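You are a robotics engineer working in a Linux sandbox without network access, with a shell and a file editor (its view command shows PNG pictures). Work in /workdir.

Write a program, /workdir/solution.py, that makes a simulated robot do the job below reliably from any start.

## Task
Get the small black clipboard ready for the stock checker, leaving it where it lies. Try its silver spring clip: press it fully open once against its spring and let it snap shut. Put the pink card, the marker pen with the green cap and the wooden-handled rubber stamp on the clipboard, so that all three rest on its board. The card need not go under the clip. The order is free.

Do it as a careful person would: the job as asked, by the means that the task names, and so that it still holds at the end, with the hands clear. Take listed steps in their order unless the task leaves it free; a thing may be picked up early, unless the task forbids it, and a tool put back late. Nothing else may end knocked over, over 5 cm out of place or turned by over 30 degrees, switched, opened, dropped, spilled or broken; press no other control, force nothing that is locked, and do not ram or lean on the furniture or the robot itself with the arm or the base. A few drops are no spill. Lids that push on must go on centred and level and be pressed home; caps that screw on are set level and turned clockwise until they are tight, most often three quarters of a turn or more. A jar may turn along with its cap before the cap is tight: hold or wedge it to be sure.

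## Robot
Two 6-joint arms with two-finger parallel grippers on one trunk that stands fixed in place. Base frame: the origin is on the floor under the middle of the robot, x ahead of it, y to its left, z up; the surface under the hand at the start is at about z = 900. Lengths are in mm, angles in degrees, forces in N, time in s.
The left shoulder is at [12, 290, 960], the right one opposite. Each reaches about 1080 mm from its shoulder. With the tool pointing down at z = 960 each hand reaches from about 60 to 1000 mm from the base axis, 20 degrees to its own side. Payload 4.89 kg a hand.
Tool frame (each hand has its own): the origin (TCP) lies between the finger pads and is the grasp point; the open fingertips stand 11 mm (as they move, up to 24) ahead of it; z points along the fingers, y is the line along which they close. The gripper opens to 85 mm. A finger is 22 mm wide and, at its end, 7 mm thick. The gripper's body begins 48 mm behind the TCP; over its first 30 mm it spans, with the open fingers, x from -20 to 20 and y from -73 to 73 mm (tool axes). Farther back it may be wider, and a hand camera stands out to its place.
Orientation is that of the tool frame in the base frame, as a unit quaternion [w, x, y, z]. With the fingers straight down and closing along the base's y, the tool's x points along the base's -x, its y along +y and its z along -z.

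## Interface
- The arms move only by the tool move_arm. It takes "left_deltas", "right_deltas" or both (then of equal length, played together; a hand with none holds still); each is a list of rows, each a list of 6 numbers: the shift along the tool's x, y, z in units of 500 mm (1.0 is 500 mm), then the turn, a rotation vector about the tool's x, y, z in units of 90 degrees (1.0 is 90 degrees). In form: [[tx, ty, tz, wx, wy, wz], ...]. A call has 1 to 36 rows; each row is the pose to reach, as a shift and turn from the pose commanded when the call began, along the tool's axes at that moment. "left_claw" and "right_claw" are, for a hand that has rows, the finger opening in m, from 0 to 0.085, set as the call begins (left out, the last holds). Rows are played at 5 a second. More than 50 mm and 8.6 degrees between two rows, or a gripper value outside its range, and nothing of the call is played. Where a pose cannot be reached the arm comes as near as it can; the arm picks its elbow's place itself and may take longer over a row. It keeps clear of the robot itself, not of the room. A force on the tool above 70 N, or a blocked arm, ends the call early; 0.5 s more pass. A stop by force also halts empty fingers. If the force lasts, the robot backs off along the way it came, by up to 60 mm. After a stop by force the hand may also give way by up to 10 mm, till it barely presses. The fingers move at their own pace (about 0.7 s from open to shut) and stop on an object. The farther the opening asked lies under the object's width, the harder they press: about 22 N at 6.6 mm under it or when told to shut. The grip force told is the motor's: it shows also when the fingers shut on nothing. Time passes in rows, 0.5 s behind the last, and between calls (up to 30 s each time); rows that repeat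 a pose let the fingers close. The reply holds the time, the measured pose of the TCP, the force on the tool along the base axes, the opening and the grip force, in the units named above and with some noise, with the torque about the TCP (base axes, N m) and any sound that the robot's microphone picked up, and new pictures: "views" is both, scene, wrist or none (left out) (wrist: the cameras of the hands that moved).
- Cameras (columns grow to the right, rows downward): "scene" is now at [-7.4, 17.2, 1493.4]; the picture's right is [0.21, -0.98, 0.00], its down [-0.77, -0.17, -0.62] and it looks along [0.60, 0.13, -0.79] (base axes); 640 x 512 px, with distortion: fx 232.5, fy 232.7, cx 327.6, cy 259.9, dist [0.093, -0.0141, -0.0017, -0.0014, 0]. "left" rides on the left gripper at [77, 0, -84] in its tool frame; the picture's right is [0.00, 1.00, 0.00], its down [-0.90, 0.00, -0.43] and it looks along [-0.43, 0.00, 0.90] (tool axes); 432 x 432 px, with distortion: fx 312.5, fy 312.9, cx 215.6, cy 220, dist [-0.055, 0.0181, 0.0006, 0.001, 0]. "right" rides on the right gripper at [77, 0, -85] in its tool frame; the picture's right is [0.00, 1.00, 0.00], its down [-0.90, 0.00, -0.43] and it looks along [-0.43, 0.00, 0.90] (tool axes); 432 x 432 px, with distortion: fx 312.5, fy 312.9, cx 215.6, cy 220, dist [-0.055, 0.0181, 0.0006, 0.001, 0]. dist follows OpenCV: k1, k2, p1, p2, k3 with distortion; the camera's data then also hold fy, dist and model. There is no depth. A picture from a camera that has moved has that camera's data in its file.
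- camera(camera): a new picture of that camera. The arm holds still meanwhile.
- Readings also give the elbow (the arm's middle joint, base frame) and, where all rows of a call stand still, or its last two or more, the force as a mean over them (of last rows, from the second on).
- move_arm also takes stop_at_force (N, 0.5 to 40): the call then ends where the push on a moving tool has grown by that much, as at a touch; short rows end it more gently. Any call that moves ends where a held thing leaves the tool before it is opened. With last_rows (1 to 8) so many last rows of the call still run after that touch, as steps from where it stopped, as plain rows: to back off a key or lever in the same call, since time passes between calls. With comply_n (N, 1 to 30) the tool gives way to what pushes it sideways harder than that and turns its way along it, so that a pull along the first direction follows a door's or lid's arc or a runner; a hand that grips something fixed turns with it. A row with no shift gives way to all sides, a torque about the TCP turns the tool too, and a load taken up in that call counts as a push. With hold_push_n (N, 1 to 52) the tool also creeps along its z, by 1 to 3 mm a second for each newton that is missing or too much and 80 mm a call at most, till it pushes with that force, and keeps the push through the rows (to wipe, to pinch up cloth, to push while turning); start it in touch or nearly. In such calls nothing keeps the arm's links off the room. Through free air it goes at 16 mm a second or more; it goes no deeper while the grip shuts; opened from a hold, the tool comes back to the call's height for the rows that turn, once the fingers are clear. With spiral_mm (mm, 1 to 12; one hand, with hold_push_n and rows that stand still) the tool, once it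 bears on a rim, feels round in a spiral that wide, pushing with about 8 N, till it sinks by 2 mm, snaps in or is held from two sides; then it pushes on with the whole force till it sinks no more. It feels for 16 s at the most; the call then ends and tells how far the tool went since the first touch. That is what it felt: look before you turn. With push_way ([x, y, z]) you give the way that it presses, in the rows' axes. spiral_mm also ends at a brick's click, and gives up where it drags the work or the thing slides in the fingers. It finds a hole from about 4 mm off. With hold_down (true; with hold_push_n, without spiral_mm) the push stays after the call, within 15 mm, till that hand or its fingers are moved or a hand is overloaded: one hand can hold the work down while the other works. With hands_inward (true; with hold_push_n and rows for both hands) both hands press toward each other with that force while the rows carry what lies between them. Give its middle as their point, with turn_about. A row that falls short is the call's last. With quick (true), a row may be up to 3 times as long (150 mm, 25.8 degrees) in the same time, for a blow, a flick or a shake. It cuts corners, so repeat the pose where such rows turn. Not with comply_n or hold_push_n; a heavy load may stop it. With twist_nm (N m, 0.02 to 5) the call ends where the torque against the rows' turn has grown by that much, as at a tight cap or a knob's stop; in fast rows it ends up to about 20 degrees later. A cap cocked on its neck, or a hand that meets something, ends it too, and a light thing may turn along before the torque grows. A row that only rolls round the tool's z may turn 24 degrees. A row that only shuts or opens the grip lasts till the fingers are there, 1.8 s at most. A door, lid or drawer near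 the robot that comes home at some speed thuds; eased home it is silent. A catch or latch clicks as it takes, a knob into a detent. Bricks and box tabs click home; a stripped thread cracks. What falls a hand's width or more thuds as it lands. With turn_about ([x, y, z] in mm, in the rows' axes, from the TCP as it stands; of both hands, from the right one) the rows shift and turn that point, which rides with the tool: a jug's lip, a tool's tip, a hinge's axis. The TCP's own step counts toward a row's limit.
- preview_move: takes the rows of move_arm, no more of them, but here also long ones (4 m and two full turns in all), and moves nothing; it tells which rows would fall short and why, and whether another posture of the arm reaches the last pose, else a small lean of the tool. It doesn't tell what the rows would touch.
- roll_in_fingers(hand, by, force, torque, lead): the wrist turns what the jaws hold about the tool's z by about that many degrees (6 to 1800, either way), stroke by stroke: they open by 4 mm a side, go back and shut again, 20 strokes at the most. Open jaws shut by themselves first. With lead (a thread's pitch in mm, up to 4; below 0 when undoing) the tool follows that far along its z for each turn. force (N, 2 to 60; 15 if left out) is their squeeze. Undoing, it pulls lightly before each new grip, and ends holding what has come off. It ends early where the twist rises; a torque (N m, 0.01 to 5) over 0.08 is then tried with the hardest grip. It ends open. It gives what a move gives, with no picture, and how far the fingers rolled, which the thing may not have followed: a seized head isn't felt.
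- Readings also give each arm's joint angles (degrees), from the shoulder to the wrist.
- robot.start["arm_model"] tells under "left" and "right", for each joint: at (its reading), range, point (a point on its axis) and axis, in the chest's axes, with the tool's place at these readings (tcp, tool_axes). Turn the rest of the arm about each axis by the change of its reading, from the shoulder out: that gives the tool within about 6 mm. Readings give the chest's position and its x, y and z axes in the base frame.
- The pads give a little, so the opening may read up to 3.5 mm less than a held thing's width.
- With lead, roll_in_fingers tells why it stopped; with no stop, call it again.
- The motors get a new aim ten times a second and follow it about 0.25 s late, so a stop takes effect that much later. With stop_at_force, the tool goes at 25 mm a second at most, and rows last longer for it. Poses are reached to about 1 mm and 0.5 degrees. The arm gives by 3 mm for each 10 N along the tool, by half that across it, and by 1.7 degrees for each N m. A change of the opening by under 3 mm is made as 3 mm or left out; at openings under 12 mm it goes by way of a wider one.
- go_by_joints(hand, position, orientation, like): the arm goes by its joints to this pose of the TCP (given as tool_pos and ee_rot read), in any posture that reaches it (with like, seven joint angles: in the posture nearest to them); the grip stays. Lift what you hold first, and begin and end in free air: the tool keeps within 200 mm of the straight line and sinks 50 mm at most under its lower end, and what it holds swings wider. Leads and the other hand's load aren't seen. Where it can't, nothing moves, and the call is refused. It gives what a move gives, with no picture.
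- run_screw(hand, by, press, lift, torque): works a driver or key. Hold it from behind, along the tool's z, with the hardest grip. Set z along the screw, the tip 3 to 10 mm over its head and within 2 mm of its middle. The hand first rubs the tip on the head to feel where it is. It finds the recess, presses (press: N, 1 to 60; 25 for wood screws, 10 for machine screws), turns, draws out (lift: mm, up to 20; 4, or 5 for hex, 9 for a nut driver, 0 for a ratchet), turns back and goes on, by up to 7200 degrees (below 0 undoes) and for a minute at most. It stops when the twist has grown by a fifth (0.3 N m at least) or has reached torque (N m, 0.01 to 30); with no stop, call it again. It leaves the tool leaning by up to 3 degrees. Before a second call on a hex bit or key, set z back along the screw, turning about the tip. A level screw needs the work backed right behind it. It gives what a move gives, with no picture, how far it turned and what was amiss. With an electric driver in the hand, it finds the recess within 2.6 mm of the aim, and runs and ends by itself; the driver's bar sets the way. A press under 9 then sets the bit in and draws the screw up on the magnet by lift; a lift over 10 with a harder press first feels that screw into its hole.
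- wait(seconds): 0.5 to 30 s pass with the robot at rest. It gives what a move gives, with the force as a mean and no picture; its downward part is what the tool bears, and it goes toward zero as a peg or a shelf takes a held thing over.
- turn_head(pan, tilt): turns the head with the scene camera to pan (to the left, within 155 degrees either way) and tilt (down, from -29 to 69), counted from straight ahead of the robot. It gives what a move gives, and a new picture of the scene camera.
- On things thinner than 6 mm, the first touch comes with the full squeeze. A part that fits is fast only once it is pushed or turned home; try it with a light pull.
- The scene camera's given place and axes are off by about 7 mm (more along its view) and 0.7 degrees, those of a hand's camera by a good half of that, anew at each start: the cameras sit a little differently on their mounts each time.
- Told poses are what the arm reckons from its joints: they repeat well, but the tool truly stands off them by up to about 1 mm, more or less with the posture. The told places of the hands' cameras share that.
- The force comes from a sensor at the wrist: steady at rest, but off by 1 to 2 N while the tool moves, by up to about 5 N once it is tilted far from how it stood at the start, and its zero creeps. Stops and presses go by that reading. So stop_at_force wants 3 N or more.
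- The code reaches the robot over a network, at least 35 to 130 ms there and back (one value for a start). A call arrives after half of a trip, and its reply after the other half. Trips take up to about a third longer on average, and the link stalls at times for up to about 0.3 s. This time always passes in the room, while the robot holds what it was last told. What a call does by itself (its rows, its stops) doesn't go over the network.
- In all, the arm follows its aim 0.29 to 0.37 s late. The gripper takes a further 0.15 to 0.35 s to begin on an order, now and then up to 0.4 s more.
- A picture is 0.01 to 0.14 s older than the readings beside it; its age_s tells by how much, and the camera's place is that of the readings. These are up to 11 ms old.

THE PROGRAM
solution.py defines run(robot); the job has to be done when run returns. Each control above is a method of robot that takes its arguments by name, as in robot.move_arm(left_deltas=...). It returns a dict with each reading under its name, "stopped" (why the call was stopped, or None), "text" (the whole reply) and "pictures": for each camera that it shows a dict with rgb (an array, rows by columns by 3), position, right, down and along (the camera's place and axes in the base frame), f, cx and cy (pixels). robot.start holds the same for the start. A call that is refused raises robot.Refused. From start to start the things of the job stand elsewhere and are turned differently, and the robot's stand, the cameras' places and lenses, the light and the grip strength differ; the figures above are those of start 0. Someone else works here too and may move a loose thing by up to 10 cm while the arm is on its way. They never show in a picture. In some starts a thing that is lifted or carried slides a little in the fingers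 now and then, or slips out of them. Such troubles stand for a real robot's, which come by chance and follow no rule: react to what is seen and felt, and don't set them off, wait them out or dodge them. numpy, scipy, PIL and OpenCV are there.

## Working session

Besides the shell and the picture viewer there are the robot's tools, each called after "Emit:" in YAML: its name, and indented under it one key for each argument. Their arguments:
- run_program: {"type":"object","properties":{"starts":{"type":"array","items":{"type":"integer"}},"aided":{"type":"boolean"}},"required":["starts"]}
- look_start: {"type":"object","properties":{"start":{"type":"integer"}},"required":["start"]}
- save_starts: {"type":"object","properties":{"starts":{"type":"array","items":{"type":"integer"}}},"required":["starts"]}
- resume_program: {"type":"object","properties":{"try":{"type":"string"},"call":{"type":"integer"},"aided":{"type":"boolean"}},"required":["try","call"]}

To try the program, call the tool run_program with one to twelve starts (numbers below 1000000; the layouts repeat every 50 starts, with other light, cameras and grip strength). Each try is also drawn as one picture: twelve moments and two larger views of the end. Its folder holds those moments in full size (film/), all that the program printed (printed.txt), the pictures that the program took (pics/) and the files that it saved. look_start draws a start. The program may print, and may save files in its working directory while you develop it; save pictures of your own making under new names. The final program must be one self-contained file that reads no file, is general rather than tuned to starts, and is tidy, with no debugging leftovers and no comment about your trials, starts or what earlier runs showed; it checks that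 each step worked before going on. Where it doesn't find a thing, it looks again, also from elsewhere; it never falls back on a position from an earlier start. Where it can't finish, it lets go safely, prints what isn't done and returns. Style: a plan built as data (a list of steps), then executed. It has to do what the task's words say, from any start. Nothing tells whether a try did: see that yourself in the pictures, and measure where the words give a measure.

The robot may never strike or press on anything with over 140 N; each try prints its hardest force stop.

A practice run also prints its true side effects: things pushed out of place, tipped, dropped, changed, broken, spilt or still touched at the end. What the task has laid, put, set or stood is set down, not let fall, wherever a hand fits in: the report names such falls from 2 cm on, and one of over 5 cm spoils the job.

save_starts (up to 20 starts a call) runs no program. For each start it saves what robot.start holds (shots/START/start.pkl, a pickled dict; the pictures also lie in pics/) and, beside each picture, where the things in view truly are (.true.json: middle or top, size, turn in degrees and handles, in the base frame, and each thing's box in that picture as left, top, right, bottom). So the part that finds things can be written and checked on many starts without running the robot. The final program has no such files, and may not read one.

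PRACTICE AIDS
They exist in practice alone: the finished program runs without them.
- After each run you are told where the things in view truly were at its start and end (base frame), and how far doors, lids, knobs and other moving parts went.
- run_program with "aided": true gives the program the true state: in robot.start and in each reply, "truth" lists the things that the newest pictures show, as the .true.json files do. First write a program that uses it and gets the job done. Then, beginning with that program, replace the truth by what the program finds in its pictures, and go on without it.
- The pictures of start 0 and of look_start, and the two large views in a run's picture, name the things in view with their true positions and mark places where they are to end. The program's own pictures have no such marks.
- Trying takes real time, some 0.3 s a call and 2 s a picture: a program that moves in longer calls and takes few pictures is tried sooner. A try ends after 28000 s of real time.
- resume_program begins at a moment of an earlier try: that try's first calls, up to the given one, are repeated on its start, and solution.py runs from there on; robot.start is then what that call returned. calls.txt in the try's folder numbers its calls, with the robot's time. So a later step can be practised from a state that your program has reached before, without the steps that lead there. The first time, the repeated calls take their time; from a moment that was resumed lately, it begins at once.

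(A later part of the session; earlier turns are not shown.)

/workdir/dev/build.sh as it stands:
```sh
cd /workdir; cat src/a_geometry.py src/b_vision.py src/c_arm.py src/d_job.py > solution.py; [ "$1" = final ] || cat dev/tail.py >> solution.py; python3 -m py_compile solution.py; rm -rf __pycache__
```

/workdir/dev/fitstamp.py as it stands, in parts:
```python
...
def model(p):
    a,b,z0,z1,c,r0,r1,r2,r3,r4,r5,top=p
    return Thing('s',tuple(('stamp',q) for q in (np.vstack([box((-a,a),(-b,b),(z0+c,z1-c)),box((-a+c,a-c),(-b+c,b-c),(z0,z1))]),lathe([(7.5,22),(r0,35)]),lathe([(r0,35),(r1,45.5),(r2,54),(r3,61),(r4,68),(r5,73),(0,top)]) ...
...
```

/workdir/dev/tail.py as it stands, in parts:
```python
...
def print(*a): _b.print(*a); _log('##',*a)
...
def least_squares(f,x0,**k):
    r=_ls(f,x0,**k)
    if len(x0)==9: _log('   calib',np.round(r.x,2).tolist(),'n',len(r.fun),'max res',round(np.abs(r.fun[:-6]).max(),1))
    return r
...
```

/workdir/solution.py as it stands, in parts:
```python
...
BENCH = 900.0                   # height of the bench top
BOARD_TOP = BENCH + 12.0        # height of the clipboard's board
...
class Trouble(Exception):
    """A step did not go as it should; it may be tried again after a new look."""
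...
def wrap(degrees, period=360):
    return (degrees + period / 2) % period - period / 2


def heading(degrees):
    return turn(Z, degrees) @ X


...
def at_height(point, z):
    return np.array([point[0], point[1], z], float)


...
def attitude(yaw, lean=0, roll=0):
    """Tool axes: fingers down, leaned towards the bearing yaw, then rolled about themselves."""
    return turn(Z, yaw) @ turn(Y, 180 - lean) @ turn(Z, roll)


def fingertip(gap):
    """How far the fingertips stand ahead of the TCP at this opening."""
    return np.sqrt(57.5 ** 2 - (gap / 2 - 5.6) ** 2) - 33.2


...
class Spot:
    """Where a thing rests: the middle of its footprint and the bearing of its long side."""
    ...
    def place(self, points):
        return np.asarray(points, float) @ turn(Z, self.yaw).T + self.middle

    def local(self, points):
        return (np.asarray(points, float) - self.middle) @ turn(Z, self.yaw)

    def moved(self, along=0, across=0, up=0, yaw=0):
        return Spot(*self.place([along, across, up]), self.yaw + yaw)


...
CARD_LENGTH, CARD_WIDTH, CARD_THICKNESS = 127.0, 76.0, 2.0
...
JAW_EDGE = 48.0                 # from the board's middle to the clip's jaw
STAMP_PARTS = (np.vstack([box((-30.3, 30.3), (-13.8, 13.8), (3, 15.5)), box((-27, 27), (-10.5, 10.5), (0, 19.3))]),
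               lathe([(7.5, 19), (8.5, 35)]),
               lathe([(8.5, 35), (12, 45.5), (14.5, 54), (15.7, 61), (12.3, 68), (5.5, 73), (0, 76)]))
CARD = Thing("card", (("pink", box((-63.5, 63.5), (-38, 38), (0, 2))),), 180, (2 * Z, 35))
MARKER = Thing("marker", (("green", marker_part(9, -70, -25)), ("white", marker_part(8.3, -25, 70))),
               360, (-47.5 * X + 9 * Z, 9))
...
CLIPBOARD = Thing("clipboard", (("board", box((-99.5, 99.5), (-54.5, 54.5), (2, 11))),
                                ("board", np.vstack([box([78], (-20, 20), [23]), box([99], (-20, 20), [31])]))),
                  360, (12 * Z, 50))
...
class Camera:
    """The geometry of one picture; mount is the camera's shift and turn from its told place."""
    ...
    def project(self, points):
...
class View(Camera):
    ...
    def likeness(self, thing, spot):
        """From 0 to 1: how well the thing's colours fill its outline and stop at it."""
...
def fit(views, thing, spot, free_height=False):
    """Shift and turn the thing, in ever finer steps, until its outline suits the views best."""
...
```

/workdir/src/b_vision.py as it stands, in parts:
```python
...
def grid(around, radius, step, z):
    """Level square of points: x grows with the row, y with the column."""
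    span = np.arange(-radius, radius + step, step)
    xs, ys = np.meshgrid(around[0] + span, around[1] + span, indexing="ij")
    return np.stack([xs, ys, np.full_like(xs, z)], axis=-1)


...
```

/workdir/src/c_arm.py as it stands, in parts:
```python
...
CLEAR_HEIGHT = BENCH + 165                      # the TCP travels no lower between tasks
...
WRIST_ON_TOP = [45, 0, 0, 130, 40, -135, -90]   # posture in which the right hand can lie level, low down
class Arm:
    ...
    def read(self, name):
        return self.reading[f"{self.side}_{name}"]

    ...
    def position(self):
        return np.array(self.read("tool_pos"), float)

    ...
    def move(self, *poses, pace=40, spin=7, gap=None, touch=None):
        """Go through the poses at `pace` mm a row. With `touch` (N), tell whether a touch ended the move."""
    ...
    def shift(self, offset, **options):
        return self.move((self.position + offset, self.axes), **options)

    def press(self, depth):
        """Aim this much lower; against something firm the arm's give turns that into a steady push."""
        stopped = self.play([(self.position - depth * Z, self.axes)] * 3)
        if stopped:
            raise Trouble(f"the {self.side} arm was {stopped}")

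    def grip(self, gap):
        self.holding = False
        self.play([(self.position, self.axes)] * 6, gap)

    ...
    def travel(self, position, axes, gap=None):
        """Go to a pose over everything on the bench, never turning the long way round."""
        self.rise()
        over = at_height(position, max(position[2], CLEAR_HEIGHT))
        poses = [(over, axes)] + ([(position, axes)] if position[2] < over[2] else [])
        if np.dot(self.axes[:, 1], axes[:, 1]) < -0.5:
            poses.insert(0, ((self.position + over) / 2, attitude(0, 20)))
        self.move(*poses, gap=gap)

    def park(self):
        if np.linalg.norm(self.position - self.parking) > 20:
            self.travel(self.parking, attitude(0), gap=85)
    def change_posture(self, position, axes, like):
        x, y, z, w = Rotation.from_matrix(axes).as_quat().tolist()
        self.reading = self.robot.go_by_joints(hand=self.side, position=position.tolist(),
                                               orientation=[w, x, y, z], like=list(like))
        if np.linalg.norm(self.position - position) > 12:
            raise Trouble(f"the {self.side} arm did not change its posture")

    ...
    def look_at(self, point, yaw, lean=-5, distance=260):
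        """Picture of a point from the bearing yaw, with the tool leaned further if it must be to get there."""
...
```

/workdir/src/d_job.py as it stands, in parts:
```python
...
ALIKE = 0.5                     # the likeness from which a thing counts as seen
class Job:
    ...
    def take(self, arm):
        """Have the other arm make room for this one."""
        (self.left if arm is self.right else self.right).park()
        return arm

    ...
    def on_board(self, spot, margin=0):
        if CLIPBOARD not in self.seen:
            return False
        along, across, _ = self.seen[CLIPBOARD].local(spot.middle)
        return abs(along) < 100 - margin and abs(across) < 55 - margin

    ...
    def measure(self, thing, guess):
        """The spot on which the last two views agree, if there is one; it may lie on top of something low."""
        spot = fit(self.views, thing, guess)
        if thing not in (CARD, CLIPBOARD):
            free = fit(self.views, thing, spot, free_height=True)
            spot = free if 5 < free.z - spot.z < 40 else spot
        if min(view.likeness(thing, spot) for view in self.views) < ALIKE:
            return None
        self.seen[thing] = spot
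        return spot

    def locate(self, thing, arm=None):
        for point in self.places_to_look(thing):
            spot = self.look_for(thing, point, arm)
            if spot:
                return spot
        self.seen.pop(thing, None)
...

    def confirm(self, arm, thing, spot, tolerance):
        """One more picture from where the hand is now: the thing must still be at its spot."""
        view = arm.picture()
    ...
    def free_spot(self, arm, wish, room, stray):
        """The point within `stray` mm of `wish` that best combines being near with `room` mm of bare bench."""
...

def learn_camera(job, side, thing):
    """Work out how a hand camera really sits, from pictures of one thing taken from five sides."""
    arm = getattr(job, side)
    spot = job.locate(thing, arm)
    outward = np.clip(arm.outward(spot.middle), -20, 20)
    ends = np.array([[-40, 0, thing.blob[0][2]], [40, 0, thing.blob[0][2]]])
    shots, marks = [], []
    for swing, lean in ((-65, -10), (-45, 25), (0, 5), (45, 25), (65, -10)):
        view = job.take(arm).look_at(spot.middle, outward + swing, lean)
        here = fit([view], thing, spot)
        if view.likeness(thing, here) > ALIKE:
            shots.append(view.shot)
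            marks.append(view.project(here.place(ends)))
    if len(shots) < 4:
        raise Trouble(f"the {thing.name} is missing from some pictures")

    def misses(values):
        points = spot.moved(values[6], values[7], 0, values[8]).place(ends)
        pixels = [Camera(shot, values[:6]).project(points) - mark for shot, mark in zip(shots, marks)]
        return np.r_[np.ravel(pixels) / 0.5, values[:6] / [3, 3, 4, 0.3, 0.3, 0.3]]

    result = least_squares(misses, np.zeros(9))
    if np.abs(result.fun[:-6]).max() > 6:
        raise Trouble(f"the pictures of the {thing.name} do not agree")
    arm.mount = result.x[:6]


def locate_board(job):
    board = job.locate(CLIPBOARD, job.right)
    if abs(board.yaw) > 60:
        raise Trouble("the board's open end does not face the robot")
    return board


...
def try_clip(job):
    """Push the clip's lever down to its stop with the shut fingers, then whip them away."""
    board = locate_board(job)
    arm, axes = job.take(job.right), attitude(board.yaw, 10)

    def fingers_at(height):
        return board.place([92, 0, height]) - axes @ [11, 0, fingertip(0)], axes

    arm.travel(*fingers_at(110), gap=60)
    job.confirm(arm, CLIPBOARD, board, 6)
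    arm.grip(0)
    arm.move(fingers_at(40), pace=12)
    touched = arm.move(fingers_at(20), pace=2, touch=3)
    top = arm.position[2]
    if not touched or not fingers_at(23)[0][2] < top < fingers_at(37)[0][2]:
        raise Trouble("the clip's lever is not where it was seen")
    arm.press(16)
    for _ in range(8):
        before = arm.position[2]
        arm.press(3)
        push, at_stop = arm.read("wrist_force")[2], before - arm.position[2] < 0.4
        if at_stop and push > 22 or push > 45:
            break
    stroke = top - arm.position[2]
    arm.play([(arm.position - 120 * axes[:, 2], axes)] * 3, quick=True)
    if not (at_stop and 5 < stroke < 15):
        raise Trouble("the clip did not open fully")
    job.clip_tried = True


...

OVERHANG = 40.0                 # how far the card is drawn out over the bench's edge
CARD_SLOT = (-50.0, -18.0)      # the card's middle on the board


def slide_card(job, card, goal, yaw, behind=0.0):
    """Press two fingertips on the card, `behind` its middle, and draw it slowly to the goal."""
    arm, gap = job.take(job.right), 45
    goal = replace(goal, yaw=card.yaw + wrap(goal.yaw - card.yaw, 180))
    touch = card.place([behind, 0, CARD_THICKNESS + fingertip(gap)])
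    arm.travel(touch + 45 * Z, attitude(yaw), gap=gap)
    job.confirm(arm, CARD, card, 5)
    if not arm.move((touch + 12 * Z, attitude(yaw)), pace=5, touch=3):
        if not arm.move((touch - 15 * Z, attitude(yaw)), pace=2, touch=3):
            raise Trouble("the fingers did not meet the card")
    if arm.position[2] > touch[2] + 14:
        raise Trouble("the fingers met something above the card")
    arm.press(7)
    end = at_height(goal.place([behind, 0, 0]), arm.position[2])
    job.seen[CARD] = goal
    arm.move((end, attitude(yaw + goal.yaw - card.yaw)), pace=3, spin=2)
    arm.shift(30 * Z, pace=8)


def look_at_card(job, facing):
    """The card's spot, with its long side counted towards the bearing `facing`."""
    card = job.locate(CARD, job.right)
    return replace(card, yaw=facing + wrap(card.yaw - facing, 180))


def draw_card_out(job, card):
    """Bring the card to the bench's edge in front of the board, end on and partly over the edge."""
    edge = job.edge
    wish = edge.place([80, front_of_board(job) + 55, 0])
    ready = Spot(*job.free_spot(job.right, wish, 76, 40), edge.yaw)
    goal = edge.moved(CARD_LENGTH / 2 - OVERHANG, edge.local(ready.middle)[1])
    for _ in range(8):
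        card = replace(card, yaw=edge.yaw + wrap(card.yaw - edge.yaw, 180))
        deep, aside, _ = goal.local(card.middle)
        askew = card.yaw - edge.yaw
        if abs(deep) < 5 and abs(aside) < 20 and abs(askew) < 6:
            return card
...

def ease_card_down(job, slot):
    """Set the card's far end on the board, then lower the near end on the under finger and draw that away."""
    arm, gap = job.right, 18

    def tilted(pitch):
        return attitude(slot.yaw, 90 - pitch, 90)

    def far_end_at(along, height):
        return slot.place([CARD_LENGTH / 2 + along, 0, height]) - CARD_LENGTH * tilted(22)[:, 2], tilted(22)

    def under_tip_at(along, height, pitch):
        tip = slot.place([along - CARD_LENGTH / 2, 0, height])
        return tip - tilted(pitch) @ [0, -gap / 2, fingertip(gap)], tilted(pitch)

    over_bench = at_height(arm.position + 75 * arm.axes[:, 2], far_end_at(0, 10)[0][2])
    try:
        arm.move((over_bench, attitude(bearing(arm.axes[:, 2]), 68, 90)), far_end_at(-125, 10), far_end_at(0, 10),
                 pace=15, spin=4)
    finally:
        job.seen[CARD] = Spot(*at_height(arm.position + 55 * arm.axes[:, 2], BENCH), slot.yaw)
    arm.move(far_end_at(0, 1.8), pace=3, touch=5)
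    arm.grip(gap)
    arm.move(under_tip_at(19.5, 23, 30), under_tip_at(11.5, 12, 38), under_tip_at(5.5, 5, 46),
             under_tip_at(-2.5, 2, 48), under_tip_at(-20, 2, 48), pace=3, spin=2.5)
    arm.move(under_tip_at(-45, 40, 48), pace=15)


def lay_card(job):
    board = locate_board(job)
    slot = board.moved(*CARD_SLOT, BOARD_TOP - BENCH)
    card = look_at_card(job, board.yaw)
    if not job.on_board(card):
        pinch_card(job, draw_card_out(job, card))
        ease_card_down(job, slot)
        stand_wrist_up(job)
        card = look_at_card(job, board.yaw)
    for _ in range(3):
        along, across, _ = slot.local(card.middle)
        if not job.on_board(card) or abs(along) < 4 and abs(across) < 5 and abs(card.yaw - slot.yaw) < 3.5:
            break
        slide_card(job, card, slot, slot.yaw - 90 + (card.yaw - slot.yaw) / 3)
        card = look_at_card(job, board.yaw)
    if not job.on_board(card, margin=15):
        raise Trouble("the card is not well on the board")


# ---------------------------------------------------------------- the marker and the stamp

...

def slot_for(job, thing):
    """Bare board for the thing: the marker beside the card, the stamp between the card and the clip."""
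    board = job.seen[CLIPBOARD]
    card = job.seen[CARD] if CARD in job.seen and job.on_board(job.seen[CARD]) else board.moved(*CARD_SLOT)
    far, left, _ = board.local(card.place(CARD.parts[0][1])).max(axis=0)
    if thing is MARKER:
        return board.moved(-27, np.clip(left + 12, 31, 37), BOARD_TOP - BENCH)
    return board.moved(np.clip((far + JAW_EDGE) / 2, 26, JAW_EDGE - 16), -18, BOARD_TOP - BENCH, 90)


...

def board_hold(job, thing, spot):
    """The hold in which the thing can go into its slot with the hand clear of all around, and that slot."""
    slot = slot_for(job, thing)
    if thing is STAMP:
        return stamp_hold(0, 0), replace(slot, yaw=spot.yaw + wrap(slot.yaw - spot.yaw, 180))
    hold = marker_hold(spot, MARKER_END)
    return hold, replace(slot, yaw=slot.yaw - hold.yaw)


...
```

Emit:
run_program:
  starts: [20]
  aided: true

```text
start 20: the program ran to its end; ended at 39 s after 107 calls; force stops 0; side effects: none; picture: runs/017_start20/film.png
truly, at the start (base frame, mm): small clipboard clip middle [809.0, -191.0, 920.0], turned to -0.0 degrees (shut 0.0, open 25.0); index card middle [425.0, -17.0, 901.0], turned -87.0 degrees; small clipboard middle [735.0, -175.0, 909.0], turned -102.0 degrees; marker pen middle [580.0, 327.0, 908.0], turned 0.0 degrees; rubber stamp middle [670.0, 359.0, 939.0], turned -134.0 degrees; sachet middle [514.0, 186.0, 908.0]; marker cap middle [580.0, 272.0, 910.0], turned 0.0 degrees; label roll middle [638.0, 110.0, 937.0], turned -80.0 degrees; sachet middle [544.0, 76.0, 908.0]; white label roll middle [693.0, -319.0, 958.0], turned -90.0 degrees; label roll middle [715.0, -55.0, 929.0], turned -70.0 degrees; low open carton middle [680.0, -362.0, 952.0], turned -107.0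 degrees; white label roll middle [657.0, -403.0, 958.0], turned -90.0 degrees; label roll middle [728.0, 55.0, 929.0], turned -20.0 degrees; wad of clear bags middle [840.0, 53.0, 963.0]
truly, at the end (base frame, mm): small clipboard clip middle [809.0, -191.0, 920.0], turned to -0.0 degrees (shut 0.0, open 25.0); index card middle [425.0, -17.0, 901.0], turned -87.0 degrees; small clipboard middle [735.0, -175.0, 909.0], turned -102.0 degrees; marker pen middle [580.0, 327.0, 908.0], turned 0.0 degrees; rubber stamp middle [670.0, 359.0, 939.0], turned -134.0 degrees; white label roll middle [657.0, -403.0, 958.0], turned -90.0 degrees; white label roll middle [693.0, -319.0, 958.0], turned -90.0 degrees; low open carton middle [680.0, -362.0, 952.0], turned -107.0 degrees; handwritten note middle [505.0, -565.0, 900.0], its own corners [[470.0, -491.0, 901.0], [443.0, -618.0, 900.0], [540.0, -639.0, 900.0], [567.0, -512.0, 900.0]], 100% lying open; marker cap middle [580.0, 272.0, 910.0], turned 0.0 degrees; sachet middle [514.0, 186.0, 908.0]; marker cap middle [452.0, 800.0, 910.0], turned -90.0 degrees; label roll middle [715.0, -55.0, 929.0], turned -70.0 degrees; marker pen middle [507.0, 800.0, 908.0], turned -90.0 degrees; sachet middle [544.0, 76.0, 908.0]
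truly, parts that move: small clipboard clip turns from 0 (shut) to 25 (open) degrees: -0 at the start, -0 to -0 on the way, -0 at the end
[ 400. -200. 1120.] [32.1, -23.5, 0.0, 132.8, 19.1, -122.0, -89.9] 12.8
[12.3, -10.0, 0.0, 102.4, 92.4, 90.0, 12.2] 29.0
[ 400. -290. 1120.] [-3.2, -44.8, 0.0, 140.9, 6.2, -86.7, -90.1] 34.9
[-0.7, -15.3, 0.0, 106.4, 90.9, 89.8, -0.9] 39.4
```

```bash
cd /workdir && python3 - <<'E'
import re,collections
t=open('runs/017_start20/prev.txt').read()
ent=re.split(r'\n(?=\d{3} -?\d+ -\d+ )',t)
kinds={}; grid=collections.OrderedDict()
for e in ent:
    x,yaw,y,txt=e.split(' ',3); k=re.sub(r'[-\d.]+','#',txt.strip())[:260]
    if k not in kinds: kinds[k]=(chr(97+len(kinds)),txt.strip()[:500])
    grid.setdefault((x,yaw),[]).append(kinds[k][0])
for k,v in grid.items(): print(k,' '.join(v))
for k,v in kinds.items(): print(v)
E
```

```text
('305', '-12') a a a a b b b b c d e
('305', '0') d d d d d d d d d e a
('305', '12') d d d d d d b a a a a
('355', '-12') a b b b c d d d d d d
('355', '0') d d d d d d d d d b a
('355', '12') d d d d d d b b a a a
('405', '-12') b d d d d d d d d d d
('405', '0') d d d d d d d d d d f
('405', '12') d d d d d d d c b f a
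('a', "right hand would fall short: row 1, 2, 3 (row 1: the arm would meet the robot's body; short by 68.0 mm and 4.0 degrees; no clear posture reaches the last pose from here; it does with the tool turned by [3.0, 15.0, 0.0] degrees about the base axes)")
('b', "right hand would fall short: row 1, 2 (row 1: the arm would meet the robot's body; short by 33.0 mm and 3.0 degrees; another posture of the arm reaches the last pose)")
('c', "right hand would fall short: row 2 (row 2: the arm would meet the robot's body; short by 139.0 mm and 0.0 degrees; another posture of the arm reaches the last pose)")
('d', 'every row is in reach')
('e', "right hand would fall short: row 2, 3 (row 2: the arm would meet the robot's body; short by 91.0 mm and 0.0 degrees; no clear posture reaches the last pose from here; it does with the tool turned by [-2.0, -10.0, -11.0] degrees about the base axes)")
('f', "right hand would fall short: row 1, 2, 3 (row 1: the arm would meet the robot's body; short by 8.0 mm and 0.0 degrees; another posture of the arm reaches the last pose)")
```

```bash
cd /workdir && ls runs/016_start13; for s in 11 13 24; do tail -12 runs/016_start$s/log.txt | cut -c1-140; done
```

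```text
calls.txt
film
film.png
log.txt
pics
printed.txt
solution.py
   214 confirm stamp d [-1.6  1.1] 2.0 0.71 err(-5.0,0.6,0.0,0.2)
   216 confirm stamp d [ 0.2 -0.6] -0.8 0.72 err(-4.7,-0.0,0.0,-0.5)
     217 grip 0 [ 586.5 -295.9  964.8] 31.3 21.5
     221 grip 43 [ 852.8 -249.   978.2] 43.7 0.0
   227 measure stamp (853.2,-246.8,912.0,73.0) [0.77, 0.69] err(-3.8,-0.8,0.0,-4.0)
227 428.2 check the board
   231 measure clipboard (826.1,-225.5,900.0,-12.2) [0.84, 0.96] err(-8.9,-0.5,0.0,-0.2)
   231 measure card (784.1,-231.1,912.0,-11.8) [0.93, 0.91] err(-0.9,-0.1,1.0,0.2)
   231 measure marker (804.8,-188.0,912.0,-13.2) [0.8, 0.77] err(-0.1,-3.6,0.0,-0.5)
   231 measure stamp (852.1,-246.1,912.0,76.5) [0.75, 0.67] err(-4.9,-0.1,0.0,-0.5)
## Not done: the clip has not been tried
end 232 437.4 cpu 9
   206 confirm stamp d [ 0.3 -1.8] -0.2 0.92 err(-1.0,-1.1,0.0,0.2)
   208 confirm stamp d [-0.7 -0.9] 1.0 0.94 err(-1.7,-2.0,0.0,1.2)
     209 grip 0 [ 546.  -349.2  964.8] 31.2 28.2
     213 grip 43 [ 808.5 -298.8  976.9] 43.2 0.0
   219 measure stamp (809.0,-298.2,912.0,72.2) [0.83, 0.71] err(-1.0,0.8,0.0,0.2)
219 399.6 check the board
   223 measure clipboard (781.1,-275.0,900.0,-12.2) [0.64, 0.97] err(-2.9,-0.0,0.0,-0.2)
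   223 measure card (732.3,-280.2,912.0,-12.2) [0.91, 0.85] err(-0.7,0.8,2.0,0.8)
   223 measure marker (762.1,-234.6,912.0,-11.5) [0.85, 0.77] err(0.2,-1.0,0.0,0.0)
   223 measure stamp (809.9,-298.4,912.0,72.2) [0.8, 0.6] err(-0.1,0.6,0.0,0.2)
## The clipboard is ready.
end 224 408.0 cpu 8
   435 confirm stamp d [1.2 0.3] -0.8 0.86 err(1.7,1.0,0.0,-0.8)
   437 confirm stamp d [0.2 0.5] 1.8 0.77 err(1.9,1.5,0.0,1.0)
     438 grip 0 [ 594.7 -292.1  964.5] 31.3 38.8
     442 grip 43 [ 860.1 -247.8  976.7] 42.8 0.0
   448 measure stamp (861.1,-246.6,912.0,78.2) [0.84, 0.76] err(1.1,1.4,0.0,-0.8)
448 862.7 check the board
   452 measure clipboard (832.4,-224.9,900.0,-12.2) [0.8, 0.99] err(-1.6,0.1,0.0,-0.2)
   452 measure card (782.8,-229.4,912.0,-11.5) [0.95, 0.98] err(1.8,1.6,0.0,0.5)
   452 measure marker (814.7,-186.7,912.0,-12.8) [0.81, 0.71] err(1.8,0.7,0.0,-0.2)
   452 measure stamp (860.6,-246.7,912.0,78.5) [0.85, 0.73] err(0.6,1.3,0.0,-0.5)
## The clipboard is ready.
end 453 872.3 cpu 13
```

```bash
cd /workdir && python3 - <<'E'
p='src/d_job.py'; s=open(p).read()
def rep(a,b,cnt=1):
    global s
    assert s.count(a)==cnt,(a,s.count(a)); s=s.replace(a,b)
rep("5 < free.z - spot.z < 40","8 < free.z - spot.z < 40")
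a=s.index("def learn_camera"); b=s.index("def locate_board")
s=s[:a]+'''def learn_camera(job, side, thing):
    """Work out how a hand camera really sits, from pictures of one thing taken from many sides."""
    arm = getattr(job, side)
    spot = job.locate(thing, arm)
    views, outward = list(job.views), np.clip(arm.outward(spot.middle), -20, 20)
    for swing, lean, aside, distance in ((-80, -10, 0, 260), (-45, 20, 80, 260), (0, 0, 0, 400),
                                         (45, 20, -80, 260), (80, -10, 0, 260)):
        aim = spot.middle + aside * heading(outward + swing + 90)
        views.append(job.take(arm).look_at(aim, outward + swing, lean, distance))
    ends = np.array([[-40, 0, thing.blob[0][2]], [40, 0, thing.blob[0][2]]])
    fits = [(view, fit([view], thing, spot, free_height=True)) for view in views]
    marks = [(view.shot, view.project(here.place(ends))) for view, here in fits if view.likeness(thing, here) > ALIKE]
    if len(marks) < 6:
        raise Trouble(f"the {thing.name} is missing from some pictures")

    def misses(values):
        points = spot.moved(values[6], values[7], 0, values[8]).place(ends)
        pixels = [Camera(shot, values[:6]).project(points) - mark for shot, mark in marks]
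        return np.r_[np.ravel(pixels) / 0.5, values[:6] / [3, 3, 7, 0.3, 0.3, 0.3]]

    result = least_squares(misses, np.zeros(9))
    if np.abs(result.fun[:-6]).max() > 6:
        raise Trouble(f"the pictures of the {thing.name} do not agree")
    arm.mount = result.x[:6]


'''+s[b:]
rep('''    arm.travel(*fingers_at(110), gap=60)
    job.confirm(arm, CLIPBOARD, board, 6)
    arm.grip(0)
    arm.move(fingers_at(40), pace=12)
''','''    arm.travel(*fingers_at(42), gap=0)
''')
a=s.index("OVERHANG = 40.0"); b=s.index("def ease_card_down")
s=s[:a]+'''OVERHANG = 40.0                 # how far the card is drawn out over the bench's edge
CARD_SLOT = (-56.0, -18.0)      # the card's middle on the board
PINCH_Y, PINCH_YAW = -140.0, 4.0                # here the level right hand passes clear of the trunk
TURNOVER = np.array([400.0, -200.0, 1120.0])    # here it has room to change its posture


def slide_card(job, card, goal, gap, yaw, behind=0.0):
    """Press two fingertips on the card, `behind` its middle, and draw it slowly to the goal."""
    arm = job.take(job.right)
    goal = replace(goal, yaw=card.yaw + wrap(goal.yaw - card.yaw, 180))
    touch = card.place([behind, 0, CARD_THICKNESS + fingertip(gap)])
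    arm.travel(touch + 45 * Z, attitude(yaw), gap=gap)
    job.confirm(arm, CARD, card, 5)
    if not arm.move((touch + 12 * Z, attitude(yaw)), pace=5, touch=3):
        if not arm.move((touch - 15 * Z, attitude(yaw)), pace=2, touch=3):
            raise Trouble("the fingers did not meet the card")
    if arm.position[2] > touch[2] + 14:
        raise Trouble("the fingers met something above the card")
    arm.press(7)
    end = at_height(goal.place([behind, 0, 0]), arm.position[2])
    job.seen[CARD] = goal
    arm.move((end, attitude(yaw + goal.yaw - card.yaw)), pace=3, spin=2)
    arm.shift(30 * Z, pace=8)


def steer_card(job, card, goal):
    """Slide it with the fingers wide apart along its length: only so does it turn with them."""
    askew = wrap(card.yaw - goal.yaw, 180)
    slide_card(job, card, goal, 85, goal.yaw + askew + (-90 if askew > -15 else 90))


def draw_card_out(job, card):
    """Bring the card to the bench's edge in front of the board, end on and partly over the edge."""
    edge = job.edge
    wish = edge.place([80, PINCH_Y - edge.y, 0])
    ready = Spot(*job.free_spot(job.right, wish, 76, 25), PINCH_YAW)
    goal = ready.moved(CARD_LENGTH / 2 - OVERHANG - edge.local(ready.middle)[0])
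    for _ in range(5):
        card = replace(card, yaw=goal.yaw + wrap(card.yaw - goal.yaw, 180))
        deep, aside, _ = goal.local(card.middle)
        askew = card.yaw - goal.yaw
        if abs(deep) < 5 and abs(aside) < 20 and abs(askew) < 5:
            return card
        if abs(aside) < 25 and abs(askew) < 9:
            slide_card(job, card, goal, 45, card.yaw, behind=22)
        else:
            steer_card(job, card, ready)
        card = job.locate(CARD, job.right)
    raise Trouble("the card would not come to the bench's edge")


def stand_wrist_up(job):
    """From the level posture back to the usual one."""
    arm = job.right
    arm.move((at_height(arm.position, BENCH + 150), arm.axes), (TURNOVER, attitude(0, 90, 90)), pace=30)
    arm.change_posture(TURNOVER + 50 * X, attitude(0), arm.model["at"])


def pinch_card(job, card):
    """Take the overhanging end by its faces, with the hand level."""
    arm, axes = job.right, attitude(card.yaw, 90, 90)
    end = card.place([-CARD_LENGTH / 2, 0, CARD_THICKNESS / 2 + 0.5])
    before = end - 45 * axes[:, 2]
    arm.travel(TURNOVER + 50 * X, attitude(0), gap=24)
    arm.change_posture(TURNOVER, attitude(0, 90, 90), WRIST_ON_TOP)
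    arm.move((at_height(before, BENCH + 150), axes), (before, axes), pace=25)
    if arm.move((end, axes), pace=4, touch=6):
        raise Trouble("the fingers met something before the card")
    arm.grip(0)
    if not 1 < arm.gap < 5:
        raise Trouble("the card is not between the fingers")
    arm.holding = True
    arm.move((end + 12 * Z, axes), pace=5)


'''+s[b:]
a=s.index("def lay_card"); b=s.index("# ---------------------------------------------------------------- the marker and the stamp")
s=s[:a]+'''def lay_card(job):
    slot = locate_board(job).moved(*CARD_SLOT, BOARD_TOP - BENCH)
    card = job.locate(CARD, job.right)
    if not job.on_board(card):
        pinch_card(job, draw_card_out(job, card))
        ease_card_down(job, slot)
        stand_wrist_up(job)
        card = job.locate(CARD, job.right)
    for _ in range(3):
        along, across, _ = slot.local(card.middle)
        askew = wrap(card.yaw - slot.yaw, 180)
        if not job.on_board(card) or abs(along) < 4 and abs(across) < 5 and abs(askew) < 3.5:
            break
        steer_card(job, card, slot)
        card = job.locate(CARD, job.right)
    if not job.on_board(card, margin=15):
        raise Trouble("the card is not well on the board")


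'''+s[b:]
a=s.index("def slot_for"); b=s.index("def board_hold")
s=s[:a]+'''def card_corner(job):
    """How far the card reaches along the board and to its left, or will once it lies there."""
    board = job.seen[CLIPBOARD]
    card = job.seen[CARD] if CARD in job.seen and job.on_board(job.seen[CARD]) else board.moved(*CARD_SLOT)
    return board.local(card.place(CARD.parts[0][1])).max(axis=0)[:2]


def slot_for(job, thing):
    """Bare board for the thing: the marker beside the card, the stamp between the card and the clip."""
    board, (far, left) = job.seen[CLIPBOARD], card_corner(job)
    if thing is MARKER:
        return board.moved(-27, np.clip(left + 12, 31, 37), BOARD_TOP - BENCH)
    return board.moved(np.clip((far + JAW_EDGE) / 2, 24, JAW_EDGE - 16), -18, BOARD_TOP - BENCH, 90)


def well_placed(job, thing, spot):
    """In its slot; once that has been tried for three times, anywhere well on the board will do."""
    slot = slot_for(job, thing)
    along, across, _ = np.abs(slot.local(spot.middle))
    if thing is MARKER:
        in_slot = along < 12 and across < 4.5 and abs(wrap(spot.yaw - slot.yaw, 180)) < 5
    else:
        foot = job.seen[CLIPBOARD].local(spot.place(STAMP_PARTS[0]))[:, 0]
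        in_slot = along < 10 and card_corner(job)[0] + 1 < foot.min() and foot.max() < JAW_EDGE
    return in_slot or job.attempt >= 3 and job.on_board(spot, margin=12)


'''+s[b:]
open(p,'w').write(s)

p='src/c_arm.py'; s=open(p).read()
rep('''        poses = [(over, axes)] + ([(position, axes)] if position[2] < over[2] else [])
        if np.dot(self.axes[:, 1], axes[:, 1]) < -0.5:
            poses.insert(0, ((self.position + over) / 2, attitude(0, 20)))
        self.move(*poses, gap=gap)
''','''        poses = [(over, axes)]
        if np.dot(self.axes[:, 1], axes[:, 1]) < -0.5:
            poses.insert(0, ((self.position + over) / 2, attitude(0, 20)))
        self.move(*poses, gap=gap)
        if position[2] < CLEAR_HEIGHT - 1 and self.move((position, axes), pace=10, touch=8):
            raise Trouble(f"the {self.side} hand met something on its way down")
''')
open(p,'w').write(s)
E
sh dev/build.sh; grep -n "look_at_card" solution.py; grep -n "stamp\|slip\|!" runs/016_start24/log.txt | head -30
```

```text
17:   ! 54 85.5 ['heard: thud'] 
55:   ! 183 332.2 [] stopped in row 4 (right hand): the held thing left the tool; the commanded pose is now the measured one
65:   ! 220 402.1 [] stopped in row 4 (right hand): the held thing left the tool; the commanded pose is now the measured one
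72:   ! 245 448.1 [] stopped in row 4 (right hand): the held thing left the tool; the commanded pose is now the measured one
79:   ! 270 493.8 [] stopped in row 4 (right hand): the held thing left the tool; the commanded pose is now the measured one
87:   ! 294 531.8 [] stopped in row 4 (right hand): the held thing left the tool; the commanded pose is now the measured one
91:   ! 307 554.5 [] stopped in row 4 (right hand): the held thing left the tool; the commanded pose is now the measured one
95:   ! 320 578.9 [] stopped in row 3 (right hand): the held thing left the tool; the commanded pose is now the measured one
100:343 635.2 bring the stamp over
101:   349 measure stamp (1015.3,356.3,900.0,0.0) [0.6, 0.7] err(-1.7,0.3,0.0,0.0)
104:   355 confirm stamp d [1. 0.] 1.0 0.73 err(-0.7,0.3,0.0,1.0)
105:## bring the stamp over: the fingers met something on the way to the stamp
106:   362 measure stamp (1015.1,356.0,900.0,-0.8) [0.65, 0.69] err(-1.9,-0.0,0.0,-0.8)
109:   368 confirm stamp d [1.  0.3] 0.5 0.71 err(-0.9,0.3,0.0,-0.2)
110:   370 confirm stamp d [0.  0.2] 1.2 0.66 err(-0.9,0.5,0.0,1.0)
113:   383 measure stamp (593.5,-292.2,900.0,-49.2) [0.87, 0.68] err(0.5,0.8,0.0,-0.2)
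135:425 817.1 put the stamp on the board
136:   429 measure stamp (593.5,-292.3,900.0,-49.0) [0.88, 0.69] err(0.5,0.7,0.0,0.0)
138:   435 confirm stamp d [1.2 0.3] -0.8 0.86 err(1.7,1.0,0.0,-0.8)
139:   437 confirm stamp d [0.2 0.5] 1.8 0.77 err(1.9,1.5,0.0,1.0)
142:   448 measure stamp (861.1,-246.6,912.0,78.2) [0.84, 0.76] err(1.1,1.4,0.0,-0.8)
147:   452 measure stamp (860.6,-246.7,912.0,78.5) [0.85, 0.73] err(0.6,1.3,0.0,-0.5)
```

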